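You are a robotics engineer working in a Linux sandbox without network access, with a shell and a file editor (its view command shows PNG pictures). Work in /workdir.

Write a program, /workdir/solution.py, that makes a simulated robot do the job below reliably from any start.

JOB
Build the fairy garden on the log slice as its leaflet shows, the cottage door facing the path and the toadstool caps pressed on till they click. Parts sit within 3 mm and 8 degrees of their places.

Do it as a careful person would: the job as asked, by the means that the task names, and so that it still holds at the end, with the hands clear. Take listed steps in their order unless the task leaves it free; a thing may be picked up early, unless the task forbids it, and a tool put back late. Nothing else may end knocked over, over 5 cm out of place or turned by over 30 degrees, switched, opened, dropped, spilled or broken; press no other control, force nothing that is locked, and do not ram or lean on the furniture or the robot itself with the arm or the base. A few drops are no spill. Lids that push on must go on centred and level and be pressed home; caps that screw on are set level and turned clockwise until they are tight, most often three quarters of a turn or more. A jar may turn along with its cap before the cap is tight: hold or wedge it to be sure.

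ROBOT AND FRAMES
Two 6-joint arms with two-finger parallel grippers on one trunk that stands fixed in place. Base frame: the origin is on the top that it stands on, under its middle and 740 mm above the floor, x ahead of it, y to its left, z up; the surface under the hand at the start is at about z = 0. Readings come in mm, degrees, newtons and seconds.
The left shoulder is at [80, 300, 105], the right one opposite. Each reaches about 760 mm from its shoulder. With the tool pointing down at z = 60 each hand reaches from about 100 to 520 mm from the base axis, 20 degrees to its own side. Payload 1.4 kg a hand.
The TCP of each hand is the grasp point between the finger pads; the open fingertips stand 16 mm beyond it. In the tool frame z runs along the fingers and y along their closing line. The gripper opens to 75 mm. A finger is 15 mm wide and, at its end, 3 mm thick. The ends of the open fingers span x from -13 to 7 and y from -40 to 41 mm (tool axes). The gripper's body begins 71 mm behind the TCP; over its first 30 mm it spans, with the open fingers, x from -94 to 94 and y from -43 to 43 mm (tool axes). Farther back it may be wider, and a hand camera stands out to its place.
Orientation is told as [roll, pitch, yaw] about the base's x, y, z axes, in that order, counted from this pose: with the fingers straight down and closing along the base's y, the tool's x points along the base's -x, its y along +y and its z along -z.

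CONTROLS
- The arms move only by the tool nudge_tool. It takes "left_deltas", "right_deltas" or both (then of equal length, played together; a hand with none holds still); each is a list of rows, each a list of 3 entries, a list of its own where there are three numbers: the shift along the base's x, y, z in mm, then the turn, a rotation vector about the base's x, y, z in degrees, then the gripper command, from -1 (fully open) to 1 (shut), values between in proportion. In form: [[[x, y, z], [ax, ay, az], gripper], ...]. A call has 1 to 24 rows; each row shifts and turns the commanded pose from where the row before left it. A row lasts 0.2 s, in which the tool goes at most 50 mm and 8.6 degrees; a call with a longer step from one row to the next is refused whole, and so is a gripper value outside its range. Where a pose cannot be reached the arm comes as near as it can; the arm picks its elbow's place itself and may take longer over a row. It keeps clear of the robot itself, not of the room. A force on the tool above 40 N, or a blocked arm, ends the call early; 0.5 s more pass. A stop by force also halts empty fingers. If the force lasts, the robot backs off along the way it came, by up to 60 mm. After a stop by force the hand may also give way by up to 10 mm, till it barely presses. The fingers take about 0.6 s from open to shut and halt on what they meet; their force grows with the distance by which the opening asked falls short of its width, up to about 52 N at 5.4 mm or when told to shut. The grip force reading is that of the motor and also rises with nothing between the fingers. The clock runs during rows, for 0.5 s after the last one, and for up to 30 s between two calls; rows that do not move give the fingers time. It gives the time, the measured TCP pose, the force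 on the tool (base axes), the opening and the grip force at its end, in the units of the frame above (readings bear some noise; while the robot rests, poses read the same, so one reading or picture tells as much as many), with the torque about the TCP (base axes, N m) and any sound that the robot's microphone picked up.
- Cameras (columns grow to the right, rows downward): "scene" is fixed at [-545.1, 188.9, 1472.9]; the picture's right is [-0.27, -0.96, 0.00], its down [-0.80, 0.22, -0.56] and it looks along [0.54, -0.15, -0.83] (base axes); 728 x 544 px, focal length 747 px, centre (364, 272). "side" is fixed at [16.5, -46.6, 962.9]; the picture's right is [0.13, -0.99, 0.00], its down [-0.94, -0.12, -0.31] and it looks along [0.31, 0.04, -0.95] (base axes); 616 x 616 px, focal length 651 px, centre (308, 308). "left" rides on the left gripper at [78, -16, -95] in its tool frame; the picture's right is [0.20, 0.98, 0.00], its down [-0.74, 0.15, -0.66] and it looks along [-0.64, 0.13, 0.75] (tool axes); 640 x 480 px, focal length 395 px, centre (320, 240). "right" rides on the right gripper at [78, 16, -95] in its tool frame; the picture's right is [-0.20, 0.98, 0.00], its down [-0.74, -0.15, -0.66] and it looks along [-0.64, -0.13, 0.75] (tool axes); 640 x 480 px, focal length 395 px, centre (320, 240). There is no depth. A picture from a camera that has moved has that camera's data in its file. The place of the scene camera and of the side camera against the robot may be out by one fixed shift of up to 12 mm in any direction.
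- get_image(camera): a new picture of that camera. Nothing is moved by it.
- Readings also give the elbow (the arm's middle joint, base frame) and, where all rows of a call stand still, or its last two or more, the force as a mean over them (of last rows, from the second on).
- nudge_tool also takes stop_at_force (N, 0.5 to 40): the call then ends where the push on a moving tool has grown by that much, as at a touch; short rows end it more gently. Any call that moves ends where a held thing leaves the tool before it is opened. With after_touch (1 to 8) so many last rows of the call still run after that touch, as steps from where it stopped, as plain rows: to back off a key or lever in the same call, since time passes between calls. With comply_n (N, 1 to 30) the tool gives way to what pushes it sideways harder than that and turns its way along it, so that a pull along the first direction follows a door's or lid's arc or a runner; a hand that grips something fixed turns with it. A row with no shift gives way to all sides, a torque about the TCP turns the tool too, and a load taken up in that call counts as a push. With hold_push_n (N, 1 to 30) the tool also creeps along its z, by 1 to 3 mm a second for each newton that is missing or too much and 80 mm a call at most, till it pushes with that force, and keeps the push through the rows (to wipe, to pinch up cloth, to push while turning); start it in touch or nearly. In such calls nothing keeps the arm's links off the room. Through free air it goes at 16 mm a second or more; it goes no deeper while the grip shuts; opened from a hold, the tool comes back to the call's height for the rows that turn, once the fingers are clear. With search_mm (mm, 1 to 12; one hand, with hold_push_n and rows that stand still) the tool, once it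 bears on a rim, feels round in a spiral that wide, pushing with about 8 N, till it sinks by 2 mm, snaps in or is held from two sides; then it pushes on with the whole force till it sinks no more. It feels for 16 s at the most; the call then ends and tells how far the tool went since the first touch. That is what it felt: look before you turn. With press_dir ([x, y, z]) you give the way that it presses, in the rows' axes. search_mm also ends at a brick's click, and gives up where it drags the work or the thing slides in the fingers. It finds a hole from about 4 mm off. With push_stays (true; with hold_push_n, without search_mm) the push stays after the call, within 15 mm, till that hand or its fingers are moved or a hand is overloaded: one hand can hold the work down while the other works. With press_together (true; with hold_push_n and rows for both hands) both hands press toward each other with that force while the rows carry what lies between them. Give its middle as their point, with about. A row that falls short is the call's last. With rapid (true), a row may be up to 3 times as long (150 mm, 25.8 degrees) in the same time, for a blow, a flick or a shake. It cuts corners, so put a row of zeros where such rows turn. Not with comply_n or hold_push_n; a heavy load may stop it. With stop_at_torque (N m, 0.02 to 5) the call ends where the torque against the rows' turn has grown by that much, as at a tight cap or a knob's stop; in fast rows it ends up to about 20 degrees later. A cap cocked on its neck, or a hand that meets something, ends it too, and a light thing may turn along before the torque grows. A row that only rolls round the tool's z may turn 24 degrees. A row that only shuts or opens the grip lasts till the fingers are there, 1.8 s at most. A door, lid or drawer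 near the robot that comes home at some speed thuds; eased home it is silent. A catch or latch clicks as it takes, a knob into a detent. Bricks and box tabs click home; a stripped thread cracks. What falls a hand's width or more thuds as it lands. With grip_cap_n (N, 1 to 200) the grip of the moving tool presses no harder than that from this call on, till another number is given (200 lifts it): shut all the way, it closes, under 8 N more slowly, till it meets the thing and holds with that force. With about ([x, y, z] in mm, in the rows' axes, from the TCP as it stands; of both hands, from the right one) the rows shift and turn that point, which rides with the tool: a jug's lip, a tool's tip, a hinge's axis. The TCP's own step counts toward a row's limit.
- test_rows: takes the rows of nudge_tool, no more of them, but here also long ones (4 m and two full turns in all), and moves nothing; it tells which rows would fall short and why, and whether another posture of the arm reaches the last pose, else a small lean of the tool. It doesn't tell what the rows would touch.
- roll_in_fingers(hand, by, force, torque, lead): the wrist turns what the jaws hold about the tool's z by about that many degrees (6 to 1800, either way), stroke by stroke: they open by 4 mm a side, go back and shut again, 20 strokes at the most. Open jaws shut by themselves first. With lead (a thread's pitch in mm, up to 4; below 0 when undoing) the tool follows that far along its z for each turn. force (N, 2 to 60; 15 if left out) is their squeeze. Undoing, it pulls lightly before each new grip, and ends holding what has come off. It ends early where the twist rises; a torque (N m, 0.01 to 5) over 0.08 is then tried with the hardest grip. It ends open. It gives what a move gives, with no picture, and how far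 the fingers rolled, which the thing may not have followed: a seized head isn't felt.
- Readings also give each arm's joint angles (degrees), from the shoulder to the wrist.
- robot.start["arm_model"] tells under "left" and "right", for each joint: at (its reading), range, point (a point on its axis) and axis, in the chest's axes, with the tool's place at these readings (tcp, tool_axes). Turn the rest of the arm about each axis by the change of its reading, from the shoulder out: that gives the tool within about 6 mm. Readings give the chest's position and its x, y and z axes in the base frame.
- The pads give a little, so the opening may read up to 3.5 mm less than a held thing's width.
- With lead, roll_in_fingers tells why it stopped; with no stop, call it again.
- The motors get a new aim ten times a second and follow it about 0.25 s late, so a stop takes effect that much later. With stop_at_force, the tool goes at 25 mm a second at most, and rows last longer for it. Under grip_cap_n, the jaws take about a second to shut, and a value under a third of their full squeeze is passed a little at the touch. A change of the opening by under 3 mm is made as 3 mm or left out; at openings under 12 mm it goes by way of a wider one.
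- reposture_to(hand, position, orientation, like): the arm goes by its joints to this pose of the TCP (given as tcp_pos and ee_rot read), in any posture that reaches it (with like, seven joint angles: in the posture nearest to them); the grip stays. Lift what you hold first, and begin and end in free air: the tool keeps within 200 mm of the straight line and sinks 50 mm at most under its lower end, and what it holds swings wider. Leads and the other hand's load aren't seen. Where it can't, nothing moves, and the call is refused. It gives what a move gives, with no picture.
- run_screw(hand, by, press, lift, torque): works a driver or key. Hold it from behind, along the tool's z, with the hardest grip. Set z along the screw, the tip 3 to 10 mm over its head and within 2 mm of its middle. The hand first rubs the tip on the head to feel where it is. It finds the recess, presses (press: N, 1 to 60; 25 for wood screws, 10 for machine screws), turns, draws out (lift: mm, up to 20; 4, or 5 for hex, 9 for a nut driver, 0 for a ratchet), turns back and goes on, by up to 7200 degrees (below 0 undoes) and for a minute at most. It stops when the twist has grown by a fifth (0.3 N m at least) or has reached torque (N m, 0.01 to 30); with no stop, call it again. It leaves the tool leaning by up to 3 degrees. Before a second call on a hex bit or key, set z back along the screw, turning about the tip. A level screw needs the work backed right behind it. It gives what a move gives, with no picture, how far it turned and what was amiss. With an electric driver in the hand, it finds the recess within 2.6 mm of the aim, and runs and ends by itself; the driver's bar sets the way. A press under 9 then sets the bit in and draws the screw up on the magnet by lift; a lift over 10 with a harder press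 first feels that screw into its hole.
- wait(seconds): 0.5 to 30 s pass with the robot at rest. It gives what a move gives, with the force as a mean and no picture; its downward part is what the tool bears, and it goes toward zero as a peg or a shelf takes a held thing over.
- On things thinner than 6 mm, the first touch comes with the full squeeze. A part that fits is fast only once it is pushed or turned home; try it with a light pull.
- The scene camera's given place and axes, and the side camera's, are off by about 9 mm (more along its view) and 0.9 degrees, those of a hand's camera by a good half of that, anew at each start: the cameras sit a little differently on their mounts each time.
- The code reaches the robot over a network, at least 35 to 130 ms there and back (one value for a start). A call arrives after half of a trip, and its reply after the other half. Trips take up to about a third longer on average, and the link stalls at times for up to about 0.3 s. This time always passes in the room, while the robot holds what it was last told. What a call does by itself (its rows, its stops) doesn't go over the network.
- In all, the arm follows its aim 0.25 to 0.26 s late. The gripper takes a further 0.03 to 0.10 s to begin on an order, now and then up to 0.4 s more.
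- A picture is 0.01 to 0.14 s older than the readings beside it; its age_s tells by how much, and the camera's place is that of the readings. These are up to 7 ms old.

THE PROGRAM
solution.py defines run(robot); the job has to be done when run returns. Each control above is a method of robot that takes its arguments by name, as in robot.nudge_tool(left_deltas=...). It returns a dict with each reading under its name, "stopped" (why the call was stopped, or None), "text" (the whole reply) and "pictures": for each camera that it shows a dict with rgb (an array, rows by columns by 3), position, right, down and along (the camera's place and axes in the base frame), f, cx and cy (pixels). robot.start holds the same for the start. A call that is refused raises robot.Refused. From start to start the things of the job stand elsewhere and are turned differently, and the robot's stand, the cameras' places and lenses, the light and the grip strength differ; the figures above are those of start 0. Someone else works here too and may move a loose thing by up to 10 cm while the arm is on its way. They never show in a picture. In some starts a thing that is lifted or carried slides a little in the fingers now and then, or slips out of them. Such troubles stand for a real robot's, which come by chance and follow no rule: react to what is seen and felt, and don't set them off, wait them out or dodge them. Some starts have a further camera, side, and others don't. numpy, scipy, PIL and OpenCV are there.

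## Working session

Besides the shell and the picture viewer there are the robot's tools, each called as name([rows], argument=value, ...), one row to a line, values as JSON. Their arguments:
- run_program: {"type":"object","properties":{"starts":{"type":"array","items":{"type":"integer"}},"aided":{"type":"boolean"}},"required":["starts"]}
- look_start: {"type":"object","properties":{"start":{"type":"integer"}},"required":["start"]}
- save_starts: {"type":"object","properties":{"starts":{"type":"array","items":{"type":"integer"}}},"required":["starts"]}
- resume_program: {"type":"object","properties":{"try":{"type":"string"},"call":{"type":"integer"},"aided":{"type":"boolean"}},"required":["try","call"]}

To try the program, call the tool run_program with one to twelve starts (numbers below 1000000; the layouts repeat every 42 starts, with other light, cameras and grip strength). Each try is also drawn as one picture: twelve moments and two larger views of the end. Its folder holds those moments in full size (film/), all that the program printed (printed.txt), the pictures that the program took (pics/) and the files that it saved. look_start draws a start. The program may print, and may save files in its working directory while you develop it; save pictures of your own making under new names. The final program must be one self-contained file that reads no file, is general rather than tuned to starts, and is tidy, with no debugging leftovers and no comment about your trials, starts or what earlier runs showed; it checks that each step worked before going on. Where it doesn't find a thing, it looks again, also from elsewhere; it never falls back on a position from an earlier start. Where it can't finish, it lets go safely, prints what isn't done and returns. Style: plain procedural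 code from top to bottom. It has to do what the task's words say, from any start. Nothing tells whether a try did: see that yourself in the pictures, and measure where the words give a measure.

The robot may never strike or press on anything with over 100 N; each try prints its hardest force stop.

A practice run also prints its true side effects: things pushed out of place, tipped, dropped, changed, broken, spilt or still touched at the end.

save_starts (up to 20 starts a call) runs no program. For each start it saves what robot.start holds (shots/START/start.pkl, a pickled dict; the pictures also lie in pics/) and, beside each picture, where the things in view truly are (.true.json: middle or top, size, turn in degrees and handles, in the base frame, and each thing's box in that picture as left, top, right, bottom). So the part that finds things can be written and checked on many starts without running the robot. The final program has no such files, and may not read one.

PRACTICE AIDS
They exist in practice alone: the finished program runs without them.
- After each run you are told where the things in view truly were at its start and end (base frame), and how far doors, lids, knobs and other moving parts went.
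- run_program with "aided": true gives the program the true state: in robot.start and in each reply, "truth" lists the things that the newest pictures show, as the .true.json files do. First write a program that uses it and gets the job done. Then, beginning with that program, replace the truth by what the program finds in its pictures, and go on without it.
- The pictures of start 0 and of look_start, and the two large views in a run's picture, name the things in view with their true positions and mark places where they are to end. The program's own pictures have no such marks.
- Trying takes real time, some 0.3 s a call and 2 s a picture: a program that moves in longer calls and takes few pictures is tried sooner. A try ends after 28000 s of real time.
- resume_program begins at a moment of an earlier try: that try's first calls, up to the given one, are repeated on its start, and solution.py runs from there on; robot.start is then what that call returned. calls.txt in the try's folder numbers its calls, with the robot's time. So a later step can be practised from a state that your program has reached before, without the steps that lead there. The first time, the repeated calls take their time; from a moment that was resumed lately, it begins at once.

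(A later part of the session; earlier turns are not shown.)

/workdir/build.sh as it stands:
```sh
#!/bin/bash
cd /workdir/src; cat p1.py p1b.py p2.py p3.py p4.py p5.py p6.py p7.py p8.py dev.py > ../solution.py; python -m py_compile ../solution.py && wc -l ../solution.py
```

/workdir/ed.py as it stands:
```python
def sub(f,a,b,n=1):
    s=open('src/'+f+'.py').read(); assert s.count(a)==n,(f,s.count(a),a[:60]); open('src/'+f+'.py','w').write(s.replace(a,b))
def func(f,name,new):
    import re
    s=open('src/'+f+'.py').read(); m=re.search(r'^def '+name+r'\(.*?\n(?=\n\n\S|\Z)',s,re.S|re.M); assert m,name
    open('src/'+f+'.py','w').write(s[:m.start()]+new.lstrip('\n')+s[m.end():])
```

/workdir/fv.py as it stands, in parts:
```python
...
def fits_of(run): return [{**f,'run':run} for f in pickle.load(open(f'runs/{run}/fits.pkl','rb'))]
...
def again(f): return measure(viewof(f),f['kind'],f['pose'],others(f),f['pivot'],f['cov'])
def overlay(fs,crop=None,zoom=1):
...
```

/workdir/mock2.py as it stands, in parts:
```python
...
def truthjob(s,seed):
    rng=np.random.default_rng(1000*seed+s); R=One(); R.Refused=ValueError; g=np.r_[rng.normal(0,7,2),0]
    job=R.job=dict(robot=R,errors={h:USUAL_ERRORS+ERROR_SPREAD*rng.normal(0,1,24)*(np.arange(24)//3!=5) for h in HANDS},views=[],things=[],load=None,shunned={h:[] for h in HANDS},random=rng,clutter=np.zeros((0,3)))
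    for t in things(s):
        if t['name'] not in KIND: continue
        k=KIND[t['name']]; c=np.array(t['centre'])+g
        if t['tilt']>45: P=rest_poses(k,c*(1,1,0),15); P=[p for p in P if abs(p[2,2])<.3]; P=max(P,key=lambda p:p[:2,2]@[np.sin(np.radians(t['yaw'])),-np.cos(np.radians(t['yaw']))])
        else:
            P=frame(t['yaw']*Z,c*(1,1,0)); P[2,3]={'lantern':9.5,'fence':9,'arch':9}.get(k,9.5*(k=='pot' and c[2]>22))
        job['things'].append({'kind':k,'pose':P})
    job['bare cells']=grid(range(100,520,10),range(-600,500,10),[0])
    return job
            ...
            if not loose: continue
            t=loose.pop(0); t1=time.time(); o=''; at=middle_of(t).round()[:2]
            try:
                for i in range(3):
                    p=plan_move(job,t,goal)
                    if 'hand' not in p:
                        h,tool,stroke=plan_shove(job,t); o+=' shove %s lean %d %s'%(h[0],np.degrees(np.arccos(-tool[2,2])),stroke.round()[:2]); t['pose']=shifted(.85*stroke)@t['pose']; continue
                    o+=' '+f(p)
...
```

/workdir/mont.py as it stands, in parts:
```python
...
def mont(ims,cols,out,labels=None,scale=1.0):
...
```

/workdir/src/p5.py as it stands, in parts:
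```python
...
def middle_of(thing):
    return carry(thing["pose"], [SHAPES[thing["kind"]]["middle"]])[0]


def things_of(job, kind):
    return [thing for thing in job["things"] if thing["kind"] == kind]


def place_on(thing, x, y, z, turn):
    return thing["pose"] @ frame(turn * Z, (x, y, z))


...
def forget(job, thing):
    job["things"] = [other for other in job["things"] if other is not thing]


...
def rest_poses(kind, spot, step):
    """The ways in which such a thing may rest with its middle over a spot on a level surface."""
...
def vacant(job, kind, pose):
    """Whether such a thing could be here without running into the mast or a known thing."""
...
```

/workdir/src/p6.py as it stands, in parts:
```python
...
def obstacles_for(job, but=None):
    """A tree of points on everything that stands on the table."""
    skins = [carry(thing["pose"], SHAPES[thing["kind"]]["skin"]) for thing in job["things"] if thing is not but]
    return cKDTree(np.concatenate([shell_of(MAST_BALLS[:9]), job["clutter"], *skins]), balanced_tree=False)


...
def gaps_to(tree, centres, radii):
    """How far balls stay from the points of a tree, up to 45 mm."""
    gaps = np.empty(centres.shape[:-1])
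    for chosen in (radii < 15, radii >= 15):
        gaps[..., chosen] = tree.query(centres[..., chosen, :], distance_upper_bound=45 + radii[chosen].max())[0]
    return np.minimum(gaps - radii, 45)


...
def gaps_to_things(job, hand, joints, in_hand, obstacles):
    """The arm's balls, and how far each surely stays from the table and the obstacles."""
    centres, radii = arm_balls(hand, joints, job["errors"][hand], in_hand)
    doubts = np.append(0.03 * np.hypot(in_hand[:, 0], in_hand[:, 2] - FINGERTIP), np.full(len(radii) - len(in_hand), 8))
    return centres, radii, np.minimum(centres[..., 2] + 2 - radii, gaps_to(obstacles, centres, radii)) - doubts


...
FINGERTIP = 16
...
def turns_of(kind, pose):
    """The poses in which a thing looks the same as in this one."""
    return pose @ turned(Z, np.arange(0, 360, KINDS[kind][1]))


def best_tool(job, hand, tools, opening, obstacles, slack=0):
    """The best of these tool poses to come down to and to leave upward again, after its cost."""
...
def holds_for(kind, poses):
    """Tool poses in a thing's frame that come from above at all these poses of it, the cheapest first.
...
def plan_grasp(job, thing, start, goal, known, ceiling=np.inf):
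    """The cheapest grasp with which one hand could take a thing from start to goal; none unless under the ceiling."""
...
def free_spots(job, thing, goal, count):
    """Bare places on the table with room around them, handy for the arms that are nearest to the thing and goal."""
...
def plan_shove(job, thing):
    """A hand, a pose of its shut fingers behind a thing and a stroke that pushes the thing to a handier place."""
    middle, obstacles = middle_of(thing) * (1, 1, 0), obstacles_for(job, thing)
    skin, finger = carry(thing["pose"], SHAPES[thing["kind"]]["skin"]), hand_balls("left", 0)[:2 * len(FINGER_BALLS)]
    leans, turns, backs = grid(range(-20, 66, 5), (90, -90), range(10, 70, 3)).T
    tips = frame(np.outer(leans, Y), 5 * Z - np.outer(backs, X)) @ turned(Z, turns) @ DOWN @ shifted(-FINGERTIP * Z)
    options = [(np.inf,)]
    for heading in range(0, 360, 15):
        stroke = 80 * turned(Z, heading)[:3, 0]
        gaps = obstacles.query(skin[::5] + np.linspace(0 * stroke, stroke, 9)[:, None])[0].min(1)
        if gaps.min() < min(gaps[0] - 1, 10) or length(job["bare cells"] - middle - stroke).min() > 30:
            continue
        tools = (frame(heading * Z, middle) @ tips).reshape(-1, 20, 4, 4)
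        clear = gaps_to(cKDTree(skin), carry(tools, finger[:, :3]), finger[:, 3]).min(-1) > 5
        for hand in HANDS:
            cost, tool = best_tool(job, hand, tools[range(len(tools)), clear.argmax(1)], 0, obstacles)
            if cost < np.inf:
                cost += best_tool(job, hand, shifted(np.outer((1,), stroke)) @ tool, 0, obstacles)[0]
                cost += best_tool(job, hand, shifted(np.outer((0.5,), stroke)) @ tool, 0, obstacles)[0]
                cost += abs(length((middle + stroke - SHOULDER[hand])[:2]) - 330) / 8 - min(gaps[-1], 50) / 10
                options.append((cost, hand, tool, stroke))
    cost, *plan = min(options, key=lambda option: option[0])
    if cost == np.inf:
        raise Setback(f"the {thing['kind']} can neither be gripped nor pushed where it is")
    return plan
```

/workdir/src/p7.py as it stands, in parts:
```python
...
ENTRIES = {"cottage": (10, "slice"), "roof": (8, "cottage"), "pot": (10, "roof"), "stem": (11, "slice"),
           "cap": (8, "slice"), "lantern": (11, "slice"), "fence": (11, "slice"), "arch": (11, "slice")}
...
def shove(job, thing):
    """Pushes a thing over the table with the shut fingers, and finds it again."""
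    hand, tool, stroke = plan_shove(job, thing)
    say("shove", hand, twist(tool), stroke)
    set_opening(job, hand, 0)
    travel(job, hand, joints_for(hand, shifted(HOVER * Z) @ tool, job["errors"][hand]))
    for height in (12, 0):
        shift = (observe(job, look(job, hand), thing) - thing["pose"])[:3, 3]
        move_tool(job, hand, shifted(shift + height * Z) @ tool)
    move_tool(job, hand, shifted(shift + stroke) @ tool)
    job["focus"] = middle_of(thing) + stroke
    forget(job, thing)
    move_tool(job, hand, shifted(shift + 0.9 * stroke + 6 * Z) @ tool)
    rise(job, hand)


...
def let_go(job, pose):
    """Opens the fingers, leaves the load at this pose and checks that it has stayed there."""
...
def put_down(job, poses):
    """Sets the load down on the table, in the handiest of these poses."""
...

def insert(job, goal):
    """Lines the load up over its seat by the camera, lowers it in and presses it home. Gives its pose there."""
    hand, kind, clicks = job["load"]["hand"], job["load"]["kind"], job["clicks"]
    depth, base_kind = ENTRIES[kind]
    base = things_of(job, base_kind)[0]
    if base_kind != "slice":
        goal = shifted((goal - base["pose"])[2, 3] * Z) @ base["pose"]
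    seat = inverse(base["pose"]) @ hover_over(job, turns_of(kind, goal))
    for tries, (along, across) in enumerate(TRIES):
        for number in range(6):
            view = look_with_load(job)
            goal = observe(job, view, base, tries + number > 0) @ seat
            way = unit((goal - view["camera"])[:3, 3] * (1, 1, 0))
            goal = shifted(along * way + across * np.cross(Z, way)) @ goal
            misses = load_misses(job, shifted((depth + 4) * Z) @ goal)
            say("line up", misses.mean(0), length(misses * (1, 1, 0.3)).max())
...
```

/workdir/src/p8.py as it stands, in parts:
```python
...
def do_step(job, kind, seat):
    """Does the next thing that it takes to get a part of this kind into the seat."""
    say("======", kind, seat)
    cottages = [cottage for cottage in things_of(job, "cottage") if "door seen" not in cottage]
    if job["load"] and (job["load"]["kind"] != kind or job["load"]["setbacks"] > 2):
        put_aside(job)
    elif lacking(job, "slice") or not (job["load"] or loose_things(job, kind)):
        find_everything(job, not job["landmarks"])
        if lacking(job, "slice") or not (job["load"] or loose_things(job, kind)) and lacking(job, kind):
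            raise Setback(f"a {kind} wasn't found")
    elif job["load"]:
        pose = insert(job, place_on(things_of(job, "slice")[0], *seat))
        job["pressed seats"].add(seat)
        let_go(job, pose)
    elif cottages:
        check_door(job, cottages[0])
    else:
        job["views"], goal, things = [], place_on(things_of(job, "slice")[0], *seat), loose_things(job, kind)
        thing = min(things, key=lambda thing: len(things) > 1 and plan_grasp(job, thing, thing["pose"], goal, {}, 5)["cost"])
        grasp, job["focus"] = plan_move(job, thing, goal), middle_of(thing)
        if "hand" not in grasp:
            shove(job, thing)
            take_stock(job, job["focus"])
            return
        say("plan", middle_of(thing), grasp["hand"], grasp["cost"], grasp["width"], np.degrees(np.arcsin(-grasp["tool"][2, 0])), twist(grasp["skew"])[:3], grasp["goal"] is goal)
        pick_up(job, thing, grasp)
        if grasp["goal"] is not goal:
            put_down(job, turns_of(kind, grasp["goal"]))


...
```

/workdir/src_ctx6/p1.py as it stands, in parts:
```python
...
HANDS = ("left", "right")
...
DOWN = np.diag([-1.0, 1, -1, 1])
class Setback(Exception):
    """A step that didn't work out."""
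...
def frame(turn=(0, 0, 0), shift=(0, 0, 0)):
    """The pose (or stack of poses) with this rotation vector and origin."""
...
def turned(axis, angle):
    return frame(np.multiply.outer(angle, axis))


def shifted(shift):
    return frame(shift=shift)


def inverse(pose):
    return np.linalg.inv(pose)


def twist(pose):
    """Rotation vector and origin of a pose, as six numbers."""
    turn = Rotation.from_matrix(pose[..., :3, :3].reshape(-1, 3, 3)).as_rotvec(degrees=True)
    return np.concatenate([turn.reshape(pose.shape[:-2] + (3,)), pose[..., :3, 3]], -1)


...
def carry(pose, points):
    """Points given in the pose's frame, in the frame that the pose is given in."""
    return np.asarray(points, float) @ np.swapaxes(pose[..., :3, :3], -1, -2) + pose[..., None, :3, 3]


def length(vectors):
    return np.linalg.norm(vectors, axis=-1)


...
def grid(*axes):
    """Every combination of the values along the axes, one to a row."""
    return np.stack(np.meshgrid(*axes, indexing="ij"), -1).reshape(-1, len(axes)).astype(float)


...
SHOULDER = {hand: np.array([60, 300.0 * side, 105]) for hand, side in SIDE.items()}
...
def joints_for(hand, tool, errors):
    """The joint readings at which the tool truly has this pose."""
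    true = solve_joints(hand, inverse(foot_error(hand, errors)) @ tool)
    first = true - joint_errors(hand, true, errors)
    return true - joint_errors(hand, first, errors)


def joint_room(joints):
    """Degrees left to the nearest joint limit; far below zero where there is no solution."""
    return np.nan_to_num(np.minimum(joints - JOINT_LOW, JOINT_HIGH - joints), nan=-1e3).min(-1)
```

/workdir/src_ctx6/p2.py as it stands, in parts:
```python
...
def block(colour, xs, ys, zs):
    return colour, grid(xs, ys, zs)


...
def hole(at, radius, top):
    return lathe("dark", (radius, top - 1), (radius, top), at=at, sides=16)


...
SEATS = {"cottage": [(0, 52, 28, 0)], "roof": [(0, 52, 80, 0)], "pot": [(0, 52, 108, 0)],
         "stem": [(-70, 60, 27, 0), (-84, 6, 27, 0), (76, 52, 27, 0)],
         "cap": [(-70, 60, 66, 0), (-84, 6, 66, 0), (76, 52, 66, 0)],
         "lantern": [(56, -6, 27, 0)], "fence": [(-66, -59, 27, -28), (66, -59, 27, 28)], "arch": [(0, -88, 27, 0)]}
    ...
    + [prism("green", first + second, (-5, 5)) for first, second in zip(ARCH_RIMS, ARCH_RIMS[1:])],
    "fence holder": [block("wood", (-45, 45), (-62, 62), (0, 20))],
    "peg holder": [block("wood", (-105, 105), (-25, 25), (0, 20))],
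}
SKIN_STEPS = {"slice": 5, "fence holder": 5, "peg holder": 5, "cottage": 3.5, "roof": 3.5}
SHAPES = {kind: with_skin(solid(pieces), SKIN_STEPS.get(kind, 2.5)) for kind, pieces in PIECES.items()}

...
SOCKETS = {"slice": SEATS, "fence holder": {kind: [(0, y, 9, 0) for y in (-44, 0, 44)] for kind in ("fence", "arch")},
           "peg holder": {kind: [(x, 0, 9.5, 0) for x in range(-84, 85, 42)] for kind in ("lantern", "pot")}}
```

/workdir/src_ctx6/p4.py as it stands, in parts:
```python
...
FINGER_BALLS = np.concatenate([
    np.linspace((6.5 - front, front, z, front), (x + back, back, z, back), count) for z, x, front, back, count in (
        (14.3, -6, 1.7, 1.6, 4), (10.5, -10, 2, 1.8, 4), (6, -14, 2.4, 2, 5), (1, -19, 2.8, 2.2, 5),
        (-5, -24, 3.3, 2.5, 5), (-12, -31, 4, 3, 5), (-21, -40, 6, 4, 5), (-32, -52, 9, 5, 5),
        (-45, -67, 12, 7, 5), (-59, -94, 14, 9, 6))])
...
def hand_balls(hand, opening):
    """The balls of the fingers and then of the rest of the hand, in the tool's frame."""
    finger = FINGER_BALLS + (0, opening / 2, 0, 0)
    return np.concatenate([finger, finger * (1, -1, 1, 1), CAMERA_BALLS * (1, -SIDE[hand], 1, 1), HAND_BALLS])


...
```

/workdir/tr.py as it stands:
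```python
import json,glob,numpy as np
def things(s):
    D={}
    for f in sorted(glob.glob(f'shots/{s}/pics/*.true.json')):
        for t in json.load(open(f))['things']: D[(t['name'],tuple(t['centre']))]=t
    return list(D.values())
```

```bash
cd /workdir && python - <<'EOF'
from ed import *
sub('p6','radii[chosen].max())[0]','radii[chosen].max(initial=0))[0]')
EOF
sed -i "s/grid(range(100,520,10),range(-600,500,10),\[0\])/grid(range(100,800,10),range(-600,600,10),[0])/" mock2.py; ./build.sh && for seed in 1 2 3; do python mock2.py $seed 17 24 41 21; done; python -c "
from tr import things
for s in (41,21):
  for t in things(s): print(s,t['name'],t['centre'],t['yaw'])"; ls shots/41/pics
```

```text
1846 ../solution.py
17 6s pot[696. 440.] l50:5.6 | cap[772. 407.] shove l lean 59 [-57. -57.] shove l lean 54 [-69. -40.] l35:2.2
24 6s stem[730. 267.] l50:5.7
41 10s arch[ 610. -208.] FAIL
17 5s pot[698. 452.] l50:5.6 | cap[774. 419.] FAIL
24 7s stem[740. 279.] l53:6.0 | cap[720. 383.] shove l lean 54 [-80.  -0.] l32:2.1
41 12s arch[ 604. -193.] FAIL
17 6s pot[698. 465.] l46s:7.1 | cap[774. 432.] shove l lean 59 [-57. -57.] shove l lean 54 [-69. -40.] l35:2.4
24 7s stem[738. 265.] l53:6.0 | cap[718. 369.] shove l lean 54 [-80.  -0.] l32:2.0
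41 6s arch[ 607. -216.] r65:6.3
41 log slice [324.0, -125.0, 23.0] 54.0
41 fairy cottage [489.0, -354.0, 30.0] 89.0
41 cottage roof [393.0, -322.0, 19.0] 38.0
41 chimney pot [183.0, 43.0, 17.0] 65.0
41 toy lantern [37.0, 93.0, 49.0] -45.0
41 toadstool stem [117.0, -61.0, 24.0] -167.0
41 toadstool stem [241.0, 100.0, 24.0] -165.0
41 toadstool stem [-65.0, -55.0, 24.0] -107.0
41 picket fence [534.0, -258.0, 31.0] -57.0
41 picket fence [570.0, -234.0, 31.0] -57.0
41 rose arch [607.0, -210.0, 50.0] -57.0
41 toadstool cap [268.0, 161.0, 10.0] 55.0
41 toadstool cap [125.0, 111.0, 10.0] 100.0
41 toadstool cap [140.0, 268.0, 10.0] -37.0
41 fence holder [570.0, -234.0, 10.0] -57.0
41 fairy garden leaflet [613.0, 30.0, 133.0] -38.0
21 log slice [361.0, 234.0, 23.0] 88.0
21 fairy cottage [173.0, 289.0, 30.0] 18.0
21 cottage roof [83.0, 122.0, 19.0] -71.0
21 chimney pot [300.0, 650.0, 17.0] -85.0
21 toy lantern [239.0, 579.0, 49.0] -92.0
21 toadstool stem [70.0, 616.0, 24.0] -64.0
21 toadstool stem [252.0, 686.0, 24.0] -10.0
21 toadstool stem [390.0, 564.0, 24.0] 1.0
21 picket fence [320.0, 20.0, 31.0] -105.0
21 picket fence [363.0, 9.0, 31.0] -105.0
21 rose arch [405.0, -3.0, 50.0] -105.0
21 toadstool cap [164.0, 381.0, 10.0] -172.0
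21 toadstool cap [326.0, 453.0, 10.0] 168.0
21 toadstool cap [406.0, 437.0, 10.0] -11.0
21 pump barrel [303.0, -506.0, 67.0] -90.0
21 fairy garden leaflet [635.0, 213.0, 133.0] -90.0
000_left.json
000_left.png
000_left.true.json
000_right.json
000_right.png
000_right.true.json
000_scene.json
000_scene.png
000_scene.true.json
000_side.json
000_side.png
000_side.true.json
```

```bash
cd /workdir && cat > t3.py <<'EOF'
"""t3.py layout seed kind index: costs of each hold at the start and the goal"""
from mock2 import *
s,seed,kind,index=int(sys.argv[1]),int(sys.argv[2]),sys.argv[3],int(sys.argv[4])
job=truthjob(s,seed); sl=things_of(job,'slice')[0]; done=False
for k in SEATS:
    loose=things_of(job,k)
    for i,seat in enumerate(SEATS[k]):
        goal=place_on(sl,*seat); t=loose.pop(0)
        if k==kind and i==index: done=True; break
        forget(job,t); job['things'].append({'kind':k,'pose':goal})
    if done: break
obst=obstacles_for(job,t); none=cKDTree([[0,0,-999.]])
for hand in HANDS:
  for h in sorted(holds_for(kind,(t['pose'],goal)),key=lambda h:(h['width'],h['hold'][2,0]))[::2]:
    if abs(h['skew'][1,2])>.01: continue
    c=[best_tool(job,hand,turns_of(kind,P)@h['hold'],h['opening'],o)[0] for P in (t['pose'],goal) for o in (none,obst)]
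    if min(c)<1e3: print(hand,h['width'],round(np.degrees(np.arcsin(-h['hold'][2,0]))),np.round(h['cost'],1),np.round(c,1))
EOF
python t3.py 41 1 arch 0 | grep right
```

```text
right 10 66 5.7 [inf inf 0.1 0.1]
right 10 60 4.6 [inf inf 0.1 0.1]
right 10 54 3.6 [inf inf 0.1 0.1]
right 10 48 2.7 [inf inf 0.1 0.1]
right 10 42 2.0 [inf inf 0.1 0.1]
right 10 36 1.4 [inf inf 0.1 0.1]
right 10 30 0.9 [inf inf 0.1 0.1]
right 10 24 0.5 [inf inf 0.2 0.2]
right 10 18 0.2 [inf inf 0.3 0.3]
right 10 12 0.0 [inf inf 0.7 0.7]
right 10 6 0.0 [inf inf 1.6 1.6]
right 10 -54 6.1 [0.9 0.9 inf inf]
right 10 -60 7.3 [0.5 0.5 inf inf]
right 10 -66 8.7 [0.6 0.6 inf inf]
right 52 63 5.1 [0.6 1.  0.1 inf]
right 52 57 4.1 [0.1 0.1 0.1 inf]
right 52 51 3.2 [0.1 0.1 0.1 inf]
right 52 45 2.4 [0.1 0.1 0.1 inf]
right 52 39 1.7 [0.1 0.1 0.1 inf]
right 52 33 1.1 [0.4 0.4 0.1 inf]
right 52 27 0.7 [inf inf 0.2 inf]
right 52 21 0.3 [inf inf 0.2 inf]
right 52 15 0.1 [inf inf 0.4 1.6]
right 52 9 0.0 [inf inf 0.6 0.7]
right 52 3 0.0 [inf inf  1.  1.]
right 52 -21 1.3 [inf inf 1.5 inf]
right 52 -27 1.9 [inf inf 1.2 inf]
right 52 -33 2.6 [inf inf  1. inf]
right 52 -39 3.5 [inf inf 0.8 inf]
right 52 -45 4.4 [inf inf 0.7 inf]
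right 52 -51 5.5 [inf inf 0.6 inf]
right 52 -57 6.7 [inf inf 0.6 inf]
right 52 -63 8.0 [inf inf 0.6 inf]
```

```bash
cd /workdir && python - <<'EOF'
from ed import *
sub('p2','''    "fence holder": [block("wood", (-45, 45), (-62, 62), (0, 20))],
    "peg holder": [block("wood", (-105, 105), (-25, 25), (0, 20))],
''','''    "fence holder": [block("wood", (-45, 45), (-62, 62), (0, 20))]
    + [hole(at, 3.3, 20.1) for at in grid((-22, 22), (-44, 0, 44))],
    "peg holder": [block("wood", (-105, 105), (-25, 25), (0, 20))]
    + [hole((x, 0), 4.2, 20.1) for x in range(-84, 85, 42)],
''')
EOF
./build.sh; python - <<'EOF'
from fv import *
ims=[];lab=[]
for run in ('017_start1','017_start15','017_start4','017_start19'):
    F=[f for f in fits_of(run) if 'holder' in f['kind'] and f['fit']['quality']>.5 and f['fit']['share']>.5 and f['i']>100]
    for kind in ('fence holder','peg holder'):
        G=sorted((f for f in F if f['kind']==kind),key=lambda f:f['pivot'][2,3])
        if G:
            f=G[0]; old=f['fit']; f['fit']=again(f); print(run,kind,f['call'],round(old['quality'],2),round(f['fit']['quality'],2),twist(inverse(old['pose'])@f['fit']['pose']).round(2))
            ims.append(overlay([f],240,2)); lab.append(f['call'])
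mont(ims[:6],3,'v/a.png',lab,1)
EOF
```

```text
1848 ../solution.py
017_start1 fence holder 285 0.81 0.81 [ 0.  0.  0.  0. -0.  0.]
017_start1 peg holder 1293 0.77 0.71 [ 0.01  0.02  0.04  0.03  0.11 -0.19]
017_start15 peg holder 713 0.85 0.77 [ 0.01  0.18  0.01 -0.03  0.   -0.39]
017_start19 fence holder 163 0.62 0.6 [ 0.13  0.1  -0.03 -1.03 -0.24 -1.03]
017_start19 peg holder 540 0.83 0.79 [ 0.05 -0.08  0.03  1.4   0.18  0.34]
```

View /workdir/v/a.png

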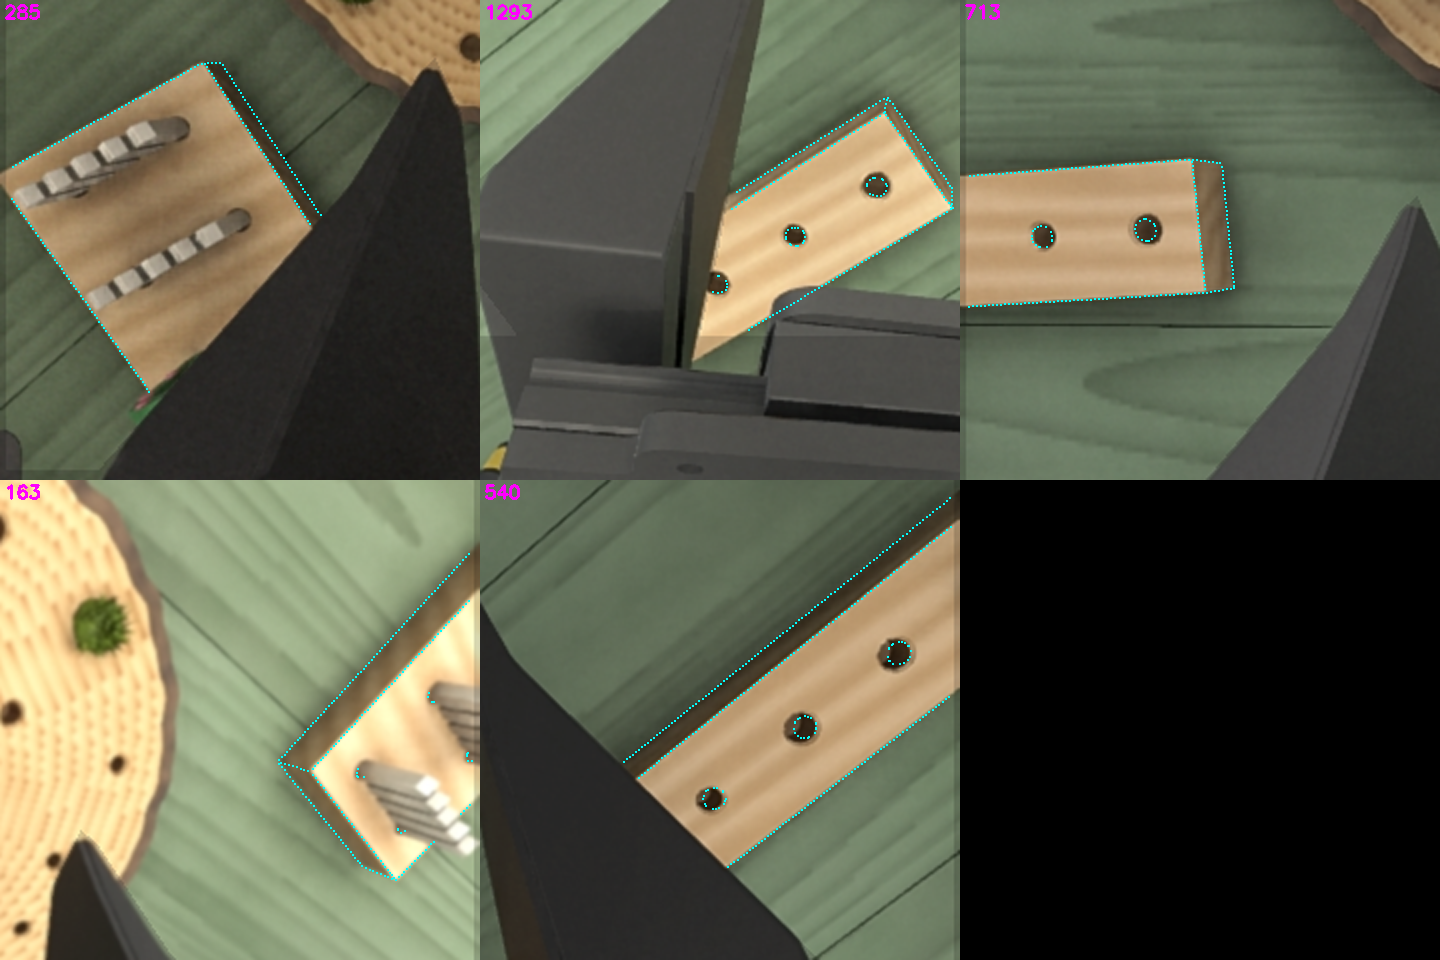

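```bash
cd /workdir && cat > /tmp/e3.py <<'EOF'
import sys; sys.path.insert(0,'/workdir')
from ed import *
sub('p2','''    "fence holder": [block("wood", (-45, 45), (-62, 62), (0, 20))]
    + [hole(at, 3.3, 20.1) for at in grid((-22, 22), (-44, 0, 44))],
    "peg holder": [block("wood", (-105, 105), (-25, 25), (0, 20))]
    + [hole((x, 0), 4.2, 20.1) for x in range(-84, 85, 42)],
''','''    "fence holder": [block("wood", (-45, 45), (-62, 62), (0, 20))],
    "peg holder": [block("wood", (-105, 105), (-25, 25), (0, 20))],
''')
func('p6','plan_move','''def stops_for(job, thing, goal):
    """Poses in which a thing can be set down to be gripped anew: on the table, or in a free slot of its holder."""
    kind, start = thing["kind"], thing["pose"]
    slots = [place_on(holder, *slot) for holder in things_of(job, "fence holder")
             for slot in SOCKETS["fence holder"].get(kind, [])]
    stops = [slot for slot in slots if vacant(job, kind, slot)]
    for spot in free_spots(job, thing, goal, 3):
        rests = rest_poses(kind, spot, 45)
        stops += [rest for rest in rests if rest[2, 2] > 0.99 and start[2, 2] > -0.5] or rests
        stops += [rest for rest in rests if start[2, 2] < 0.9 and abs(rest[2, 2]) < 0.2
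                  and abs(rest[2, :3] @ start[2, :3]) > 0.9]
    return stops


def plan_move(job, thing, goal):
    """A grasp that takes a thing to the goal or, where that is awkward, to a stop from which it goes better."""
    known = {}
    best = plan_grasp(job, thing, thing["pose"], goal, known)
    total = best["cost"] - 3
    for stop in stops_for(job, thing, goal) if total > 1.5 else []:
        second = plan_grasp(job, thing, stop, goal, known, total - 1)
        if "hand" in second:
            first = plan_grasp(job, thing, thing["pose"], stop, known, total - second["cost"])
            if "hand" in first:
                best, total = first, first["cost"] + second["cost"] - 1
    return best
''')
sub('p7','''def insert(job, goal):
    """Lines the load up over its seat by the camera, lowers it in and presses it home. Gives its pose there."""
    hand, kind, clicks = job["load"]["hand"], job["load"]["kind"], job["clicks"]
    depth, base_kind = ENTRIES[kind]
    base = things_of(job, base_kind)[0]
    if base_kind != "slice":
        goal = shifted((goal - base["pose"])[2, 3] * Z) @ base["pose"]
    seat =''','''def insert(job, goal, base):
    """Lines the load up over its seat in the base by the camera, lowers it in and presses it home.

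    Gives its pose there."""
    hand, kind, clicks = job["load"]["hand"], job["load"]["kind"], job["clicks"]
    depth = ENTRIES[kind][0]
    seat =''')
sub('p8','''        pose = insert(job, place_on(things_of(job, "slice")[0], *seat))
''','''        base = things_of(job, ENTRIES[kind][1])[0]
        goal = place_on(things_of(job, "slice")[0], *seat)
        if base["kind"] != "slice":
            goal = shifted((goal - base["pose"])[2, 3] * Z) @ base["pose"]
        pose = insert(job, goal, base)
''')
sub('p8','''        if grasp["goal"] is not goal:
            put_down(job, turns_of(kind, grasp["goal"]))
''','''        if grasp["goal"] is not goal and kind in SOCKETS["fence holder"] and grasp["goal"][2, 2] > 0.99:
            let_go(job, insert(job, grasp["goal"], things_of(job, "fence holder")[0]))
        elif grasp["goal"] is not goal:
            put_down(job, turns_of(kind, grasp["goal"]))
''')
EOF
python /tmp/e3.py && ./build.sh && for seed in 1 2 3 4; do python mock2.py $seed 41 17; done
```

```text
1860 ../solution.py
17 6s pot[696. 440.] l50:5.6 | cap[772. 407.] shove l lean 59 [-57. -57.] shove l lean 54 [-69. -40.] l35:2.2
17 5s pot[698. 452.] l50:5.6 | cap[774. 419.] FAIL
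41 6s arch[ 607. -216.] r65:6.3
17 6s pot[698. 465.] l46s:7.1 | cap[774. 432.] shove l lean 59 [-57. -57.] shove l lean 54 [-69. -40.] l35:2.4
41 8s cap[142. 271.] l-26:5.3
17 5s pot[689. 458.] l50:5.4 | cap[765. 425.] FAIL
```

```bash
cd /workdir && python - <<'EOF'
from ed import *
sub('p6','''    leans, turns, backs = grid(range(-20, 66, 5), (90, -90), range(10, 70, 3)).T
    tips = frame(np.outer(leans, Y), 5 * Z - np.outer(backs, X)) @ turned(Z, turns) @ DOWN @ shifted(-FINGERTIP * Z)
''','''    leans, turns, backs = grid(range(-20, 69, 4), (90, -90), range(10, 70, 2)).T
    tips = np.clip(0.58 * skin[:, 2].max(), 4, 11) * Z - np.outer(backs, X)
    tips = frame(np.outer(leans, Y), tips) @ turned(Z, turns) @ DOWN @ shifted(-FINGERTIP * Z)
''')
sub('p6','reshape(-1, 20, 4, 4)','reshape(-1, 30, 4, 4)')
sub('p6','finger[:, 3]).min(-1) > 5','finger[:, 3]).min(-1) > 3')
EOF
./build.sh && for seed in 1 2 3 4 5 6 7 8; do python mock2.py $seed 17; done
```

```text
1861 ../solution.py
17 8s pot[696. 440.] l50:5.6 | cap[772. 407.] shove l lean 59 [-57. -57.] shove l lean 47 [-77. -21.] l35:2.0
17 5s pot[698. 452.] l50:5.6 | cap[774. 419.] FAIL
17 7s pot[698. 465.] l46s:7.1 | cap[774. 432.] shove l lean 59 [-57. -57.] shove l lean 47 [-69. -40.] l35:2.4
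17 5s pot[689. 458.] l50:5.4 | cap[765. 425.] FAIL
17 6s pot[686. 463.] l50:5.4 | cap[762. 430.] FAIL
17 8s pot[690. 465.] l50:5.5 | cap[766. 432.] shove l lean 59 [-57. -57.] shove l lean 43 [-69. -40.] l35:2.0
17 7s pot[695. 461.] l50:5.7 | cap[771. 428.] shove l lean 59 [-57. -57.] shove l lean 43 [-69. -40.] l35:2.2
17 5s pot[691. 450.] l50:5.7 | cap[767. 417.] FAIL
```

```bash
cd /workdir && cat > /tmp/d.py <<'EOF'
import sys; sys.path.insert(0,'/workdir')
from mock2 import *
np.set_printoptions(suppress=True,linewidth=170,precision=1)
job=truthjob(17,5); thing=max(things_of(job,'cap'),key=lambda t:t['pose'][0,3]); job['things']=[thing]
middle=middle_of(thing)*(1,1,0); hand='left'; E=job['errors'][hand]; print(middle,E)
skin, finger = carry(thing["pose"], SHAPES[thing["kind"]]["skin"]), hand_balls("left", 0)[:2 * len(FINGER_BALLS)]
leans, turns, backs = grid(range(44, 69, 4), (90, -90), range(10, 70, 2)).T
tips = 11 * Z - np.outer(backs, X)
tips = frame(np.outer(leans, Y), tips) @ turned(Z, turns) @ DOWN @ shifted(-FINGERTIP * Z)
for heading in (190,225):
    tools = (frame(heading * Z, middle) @ tips).reshape(-1, 30, 4, 4)
    clear = gaps_to(cKDTree(skin), carry(tools, finger[:, :3]), finger[:, 3]).min(-1) > 3
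    T=tools[range(len(tools)), clear.argmax(1)]
    for t,l,tn,b in zip(T,leans[::30],turns[::30],clear.argmax(1)):
        J=joints_for(hand,shifted(np.outer((0,14,42),Z))@t,E)
        c,r,g=gaps_to_things(job,hand,J,hand_balls(hand,0),obstacles_for(job,thing))
        print(heading,l,tn,10+2*b,J[0],joint_room(J),g[0,:-3].min().round(1),g[0,:-3].argmin())
EOF
python /tmp/d.py
```

```text
[762.3 429.7   0. ] [ 0.5 -0.1 -0.3 -6.2 -1.1 -2.  -0.   0.  -0.   0.5  0.8 -0.   0.4 -0.6  0.3  0.   0.   0.  -0.3  0.   0.1  0.   0.3  0.5]Traceback (most recent call last):
  File "/tmp/d.py", line 16, in <module>
    c,r,g=gaps_to_things(job,hand,J,hand_balls(hand,0),obstacles_for(job,thing))
          ~~~~~~~~~~~~~~^^^^^^^^^^^^^^^^^^^^^^^^^^^^^^^^^^^^^^^^^^^^^^^^^^^^^^^^
  File "src/p6.py", line 101, in gaps_to_things
    return centres, radii, np.minimum(centres[..., 2] + 2 - radii, gaps_to(obstacles, centres, radii)) - doubts
                                                                   ~~~~~~~^^^^^^^^^^^^^^^^^^^^^^^^^^^
  File "src/p6.py", line 79, in gaps_to
    gaps[..., chosen] = tree.query(centres[..., chosen, :], distance_upper_bound=45 + radii[chosen].max(initial=0))[0]
                        ~~~~~~~~~~^^^^^^^^^^^^^^^^^^^^^^^^^^^^^^^^^^^^^^^^^^^^^^^^^^^^^^^^^^^^^^^^^^^^^^^^^^^^^^^^^
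  File "scipy/spatial/_ckdtree.pyx", line 794, in scipy.spatial._ckdtree.cKDTree.query
ValueError: 'x' must be finite, check for nan or inf values
```

```bash
cd /workdir && sed -i 's/^        c,r,g=gaps_to_things/        if np.isnan(J).any(): print(heading,l,tn,10+2*b,"far"); continue\n        c,r,g=gaps_to_things/' /tmp/d.py && python /tmp/d.py
```

```text
[762.3 429.7   0. ] [ 0.5 -0.1 -0.3 -6.2 -1.1 -2.  -0.   0.  -0.   0.5  0.8 -0.   0.4 -0.6  0.3  0.   0.   0.  -0.3  0.   0.1  0.   0.3  0.5]
190 44.0 90.0 28 far
190 44.0 -90.0 28 far
190 48.0 90.0 30 far
190 48.0 -90.0 30 far
190 52.0 90.0 32 far
190 52.0 -90.0 32 far
190 56.0 90.0 50 far
190 56.0 -90.0 50 far
190 60.0 90.0 10 [ -6.4  66.9  53.8   5.7  94.2 -85.8] [32.2 32.2 30.5] 10.5 49
190 60.0 -90.0 10 [-15.3  67.2  53.1   6.   86.5  89.6] [28.4 28.4 28.4] 10.5 0
190 64.0 90.0 10 [ -6.4  65.9  59.4  -3.1  94.4 -86. ] [32.  32.  31.9] 7.5 103
190 64.0 -90.0 10 [-15.3  66.3  58.9  -2.8  86.3  89.9] [28.1 28.1 28.1] 7.5 105
190 68.0 90.0 10 [ -6.3  65.8  63.7 -11.3  94.6 -86.3] [31.7 31.7 31.7] 0.7 103
190 68.0 -90.0 10 [-15.4  66.2  63.1 -11.   86.1  90.2] [27.8 27.8 27.8] 0.7 105
225 44.0 90.0 28 far
225 44.0 -90.0 28 far
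225 48.0 90.0 30 far
225 48.0 -90.0 30 far
225 52.0 90.0 32 far
225 52.0 -90.0 32 far
225 56.0 90.0 50 far
225 56.0 -90.0 50 far
225 60.0 90.0 10 far
225 60.0 -90.0 10 [ -6.   68.5  48.7  16.  124.2 114.5] [3.5 3.5 3.5] 10.5 0
225 64.0 90.0 10 far
225 64.0 -90.0 10 [ -5.6  67.3  54.8   6.7 126.  112.3] [5.7 5.7 5.7] 7.5 105
225 68.0 90.0 10 far
225 68.0 -90.0 10 [ -5.2  67.1  59.4  -2.2 127.6 109.8] [8.2 8.2 8.2] 0.7 105
```

```bash
cd /workdir && cat > /tmp/e4.py <<'EOF'
import sys; sys.path.insert(0,'/workdir')
from ed import *
func('p6','plan_shove','''def tools_behind(thing, heading, height):
    """Poses of the shut fingers at all leans, with their tips at this height and just short of a thing."""
    leans, turns, backs = grid(range(-20, 65, 4), (90, -90), range(10, 70, 2)).T
    tips = frame(np.outer(leans, Y), height * Z - np.outer(backs, X)) @ turned(Z, turns) @ DOWN
    tools = frame(heading * Z, middle_of(thing) * (1, 1, 0)) @ tips @ shifted(-FINGERTIP * Z)
    tools, finger = tools.reshape(-1, 30, 4, 4), hand_balls("left", 0)[:2 * len(FINGER_BALLS)]
    skin = cKDTree(carry(thing["pose"], SHAPES[thing["kind"]]["skin"]))
    clear = gaps_to(skin, carry(tools, finger[:, :3]), finger[:, 3]).min(-1) > 6 - height / 2.5
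    return tools[range(len(tools)), clear.argmax(1)][clear.any(1)]


def plan_shove(job, thing):
    """A hand, a pose of its shut fingers behind a thing and a stroke that pushes the thing to a handier place.

    Far out, the fingers lie too flat to get down behind it, and they rake it in by its top."""
    middle, obstacles = middle_of(thing) * (1, 1, 0), obstacles_for(job, thing)
    skin, options = carry(thing["pose"], SHAPES[thing["kind"]]["skin"][::5]), [(np.inf,)]
    for heading, share in grid(range(0, 360, 15), (0.3, 0.55, 0.8)):
        stroke = 80 * turned(Z, heading)[:3, 0]
        gaps = obstacles.query(skin + np.linspace(0 * stroke, stroke, 9)[:, None])[0].min(1)
        if gaps.min() < min(gaps[0] - 1, 10) or length(job["bare cells"] - middle - stroke).min() > 30:
            continue
        tools = tools_behind(thing, heading, max(4, share * min(skin[:, 2].max(), 19)))
        stroke -= 5 * (share - 0.3) * Z
        for hand in HANDS:
            cost, tool = best_tool(job, hand, tools, 0, obstacles)
            if cost < np.inf:
                cost += sum(best_tool(job, hand, shifted([part * stroke]) @ tool, 0, obstacles)[0] for part in (0.5, 1))
                cost += abs(length((middle + stroke - SHOULDER[hand])[:2]) - 330) / 4 - min(gaps[-1], 50) / 10
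                options.append((cost + 10 * share, hand, tool, stroke))
    cost, *plan = min(options, key=lambda option: option[0])
    if cost == np.inf:
        raise Setback(f"the {thing['kind']} can neither be gripped nor pushed where it is")
    return plan
''')
sub('p7','job["focus"] = middle_of(thing) + stroke\n','job["focus"] = middle_of(thing) + 0.8 * stroke\n')
EOF
python /tmp/e4.py; sed -i "s/shove %s lean %d %s'%(h\[0\],/shove %s z%d lean %d %s'%(h[0],carry(tool,[16*Z])[0,2],/" mock2.py; sed -i "s/shifted(.85\*stroke)/shifted(.85*stroke*(1,1,0))/" mock2.py
./build.sh && for seed in 1 2 3 4 5 6 7 8; do python mock2.py $seed 17 24; done
```

```text
1869 ../solution.py
17 16s pot[696. 440.] l50:5.6 | cap[772. 407.] shove l z14 lean 63 [-57. -57.] shove l z5 lean 47 [-77. -21.] l35:2.0
24 6s stem[730. 267.] l50:5.7
17 8s pot[698. 452.] l50:5.6 | cap[774. 419.] FAIL
24 13s stem[740. 279.] l53:6.0 | cap[720. 383.] shove l z5 lean 47 [-77. -21.] l32:2.1
17 16s pot[698. 465.] l46s:7.1 | cap[774. 432.] shove l z14 lean 63 [-57. -57.] shove l z10 lean 47 [-77. -21.] l35:2.1
24 14s stem[738. 265.] l53:6.0 | cap[718. 369.] shove l z5 lean 47 [-80.  -0.] l32:2.0
17 9s pot[689. 458.] l50:5.4 | cap[765. 425.] shove l z14 lean 55 [-69. -40.] l44:4.8
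24 6s pot[339. 419.] l35:5.2 | stem[734. 278.] l50:6.0 | cap[714. 382.] l44:5.9
17 10s pot[686. 463.] l50:5.4 | cap[762. 430.] shove l z14 lean 55 [-69. -40.] l44:4.8
24 13s stem[740. 272.] l53:6.1 | cap[720. 376.] shove l z5 lean 47 [-80.  -0.] l32:2.1
17 16s pot[690. 465.] l50:5.5 | cap[766. 432.] shove l z14 lean 59 [-57. -57.] shove l z5 lean 47 [-77. -21.] l32:2.0
24 13s stem[736. 272.] l53:6.0 | cap[716. 376.] shove l z5 lean 47 [-77. -21.] l32:2.0
17 16s pot[695. 461.] l50:5.7 | cap[771. 428.] shove l z14 lean 63 [-57. -57.] shove l z5 lean 47 [-69. -40.] l35:2.2
24 13s stem[744. 265.] l53:6.3 | cap[724. 369.] shove l z5 lean 47 [-77. -21.] l35:2.0
17 8s pot[691. 450.] l50:5.7 | cap[767. 417.] FAIL
```

```bash
cd /workdir && cat > /tmp/d.py <<'EOF'
import sys; sys.path.insert(0,'/workdir')
from mock2 import *
np.set_printoptions(suppress=True,linewidth=170,precision=1)
job=truthjob(17,8); thing=max(things_of(job,'cap'),key=lambda t:t['pose'][0,3]); print([(t['kind'],middle_of(t).round()) for t in job['things'] if middle_of(t)[0]>550]); job['things']=[thing]
middle=middle_of(thing)*(1,1,0); hand='left'; E=job['errors'][hand]; print(middle,E)
for heading in (195,210):
    for t in tools_behind(thing,heading,15.2)[-10:]:
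        J=joints_for(hand,shifted(np.outer((0,14,42),Z))@t,E); l=np.degrees(np.arccos(-t[2,2])).round(); b=length((carry(t,[16*Z])[0]-middle)[:2]).round()
        if np.isnan(J).any(): print(heading,l,b,"far"); continue
        c,r,g=gaps_to_things(job,hand,J,hand_balls(hand,0),obstacles_for(job,thing))
        print(heading,l,b,J[0],joint_room(J),g[0,:-3].min().round(1),g[0,:-3].argmin())
EOF
python /tmp/d.py
```

```text
[('pot', array([691., 450.,  17.])), ('lantern', array([591., 451.,  49.])), ('cap', array([555., 199.,  10.])), ('cap', array([666., 228.,  10.])), ('cap', array([767., 417.,  10.]))]
[767.2 416.9   0. ] [-0.7 -0.3  0.1  0.2 -1.5  0.1 -0.   0.1  0.   0.8  0.8 -0.   0.3 -1.3  0.1  0.   0.   0.  -0.2 -0.  -0.   0.   0.5  0.7]
195 48.0 16.0 far
195 48.0 18.0 far
195 52.0 18.0 far
195 52.0 18.0 far
195 56.0 20.0 far
195 56.0 20.0 [-11.6  73.9  35.9  13.6  93.6  91.4] [15.9 13.9  7.1] 14.9 0
195 60.0 22.0 [ -3.   76.8  33.4   9.7 101.1 -84.2] [13.4 11.7  5.5] 14.7 49
195 60.0 22.0 [-11.6  71.4  44.4   3.5  93.7  91.2] [24.4 23.4 20. ] 14.7 0
195 64.0 24.0 [ -2.9  74.7  41.3  -0.2 101.5 -84.9] [21.3 20.6 17.7] 11.7 103
195 64.0 24.0 [-11.6  70.5  50.1  -5.2  93.8  91.1] [26.9 26.9 26.9] 11.7 105
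210 48.0 16.0 far
210 48.0 18.0 far
210 52.0 18.0 far
210 52.0 18.0 far
210 56.0 20.0 far
210 56.0 20.0 [ -8.1  72.3  38.7  14.3 108.8 102.2] [15.8 15.8 11.1] 14.9 0
210 60.0 22.0 far
210 60.0 22.0 [ -7.9  70.1  46.5   4.5 109.8 101. ] [17. 17. 17.] 14.7 0
210 64.0 24.0 far
210 64.0 24.0 [ -7.8  69.3  51.9  -4.2 110.6  99.8] [18.2 18.2 18.2] 11.7 105
```

```bash
cd /workdir && cat > /tmp/e4.py <<'EOF'
import sys; sys.path.insert(0,'/workdir')
from ed import *
func('p6','plan_shove','''def plan_shove(job, thing):
    """A hand, a pose of its shut fingers behind a thing and a stroke that pushes the thing to a handier place.

    Far out, the fingers lie too flat to get down behind it, and they rake it in by its top."""
    middle, obstacles = middle_of(thing) * (1, 1, 0), obstacles_for(job, thing)
    skin, options = carry(thing["pose"], SHAPES[thing["kind"]]["skin"][::5]), []
    for heading, way, share in grid(range(0, 360, 6), (40, 80), (0.3, 0.55, 0.8)):
        stroke = way * turned(Z, heading)[:3, 0] - 5 * (share - 0.3) * Z
        gaps = obstacles.query(skin + np.linspace(0 * stroke, stroke, 9)[:, None], distance_upper_bound=50)[0].min(1)
        if gaps.min() >= min(gaps[0] - 1, 10) and length(job["bare cells"] - middle - stroke).min() < 30:
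            costs = {hand: abs(length((middle + stroke - SHOULDER[hand])[:2]) - 330) / 4 for hand in HANDS}
            hand, height = min(costs, key=costs.get), max(4, share * min(skin[:, 2].max(), 19))
            options.append((costs[hand] - min(gaps[-1], 50) / 10 + 10 * share, hand, heading, height, stroke))
    best, plan = np.inf, None
    for cost, hand, heading, height, stroke in sorted(options, key=lambda option: option[0])[:150]:
        tools = tools_behind(thing, heading, height) if cost < best else []
        effort, tool = best_tool(job, hand, tools, 0, obstacles) if len(tools) else (np.inf, None)
        for part in (0.5, 1) if cost + effort < best else ():
            effort += best_tool(job, hand, shifted([part * stroke]) @ tool, 0, obstacles)[0]
        if cost + effort < best:
            best, plan = cost + effort, (hand, tool, stroke)
    if not plan:
        raise Setback(f"the {thing['kind']} can neither be gripped nor pushed where it is")
    return plan
''')
EOF
python /tmp/e4.py; sed -i "s/t=loose.pop(0); t1/loose.sort(key=lambda t:t['pose'][0,3]>700); t=loose.pop(0); t1/" mock2.py
./build.sh && for seed in 1 2 3 4 5 6 7 8 9 10; do python mock2.py $seed 17; done
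```

```text
1870 ../solution.py
17 18s pot[696. 440.] l50:5.6 | cap[772. 407.] shove l z14 lean 59 [-65. -47.] shove l z5 lean 43 [-73. -33.] l32:2.1
17 20s pot[698. 452.] l50:5.6 | cap[774. 419.] shove l z14 lean 59 [-65. -47.] shove l z5 lean 43 [-73. -33.] l32:2.1
17 18s pot[698. 465.] l46s:7.1 | cap[774. 432.] shove l z14 lean 59 [-65. -47.] shove l z5 lean 47 [-73. -33.] l35:2.0
17 15s pot[689. 458.] l50:5.4 | cap[765. 425.] shove l z14 lean 55 [-65. -47.] l44:5.1
17 16s pot[686. 463.] l50:5.4 | cap[762. 430.] shove l z14 lean 55 [-65. -47.] l44:5.0
17 14s pot[690. 465.] l50:5.5 | cap[766. 432.] shove l z14 lean 59 [-65. -47.] l44:5.7
17 18s pot[695. 461.] l50:5.7 | cap[771. 428.] shove l z14 lean 59 [-65. -47.] shove l z5 lean 43 [-73. -33.] l35:1.9
17 15s pot[691. 450.] l50:5.7 | cap[767. 417.] shove l z14 lean 59 [-65. -47.] l44:5.9
17 11s cap[756. 433.] shove l z14 lean 55 [-65. -47.] l44:4.7
17 14s cap[759. 421.] shove l z14 lean 55 [-65. -47.] l44:4.8
```

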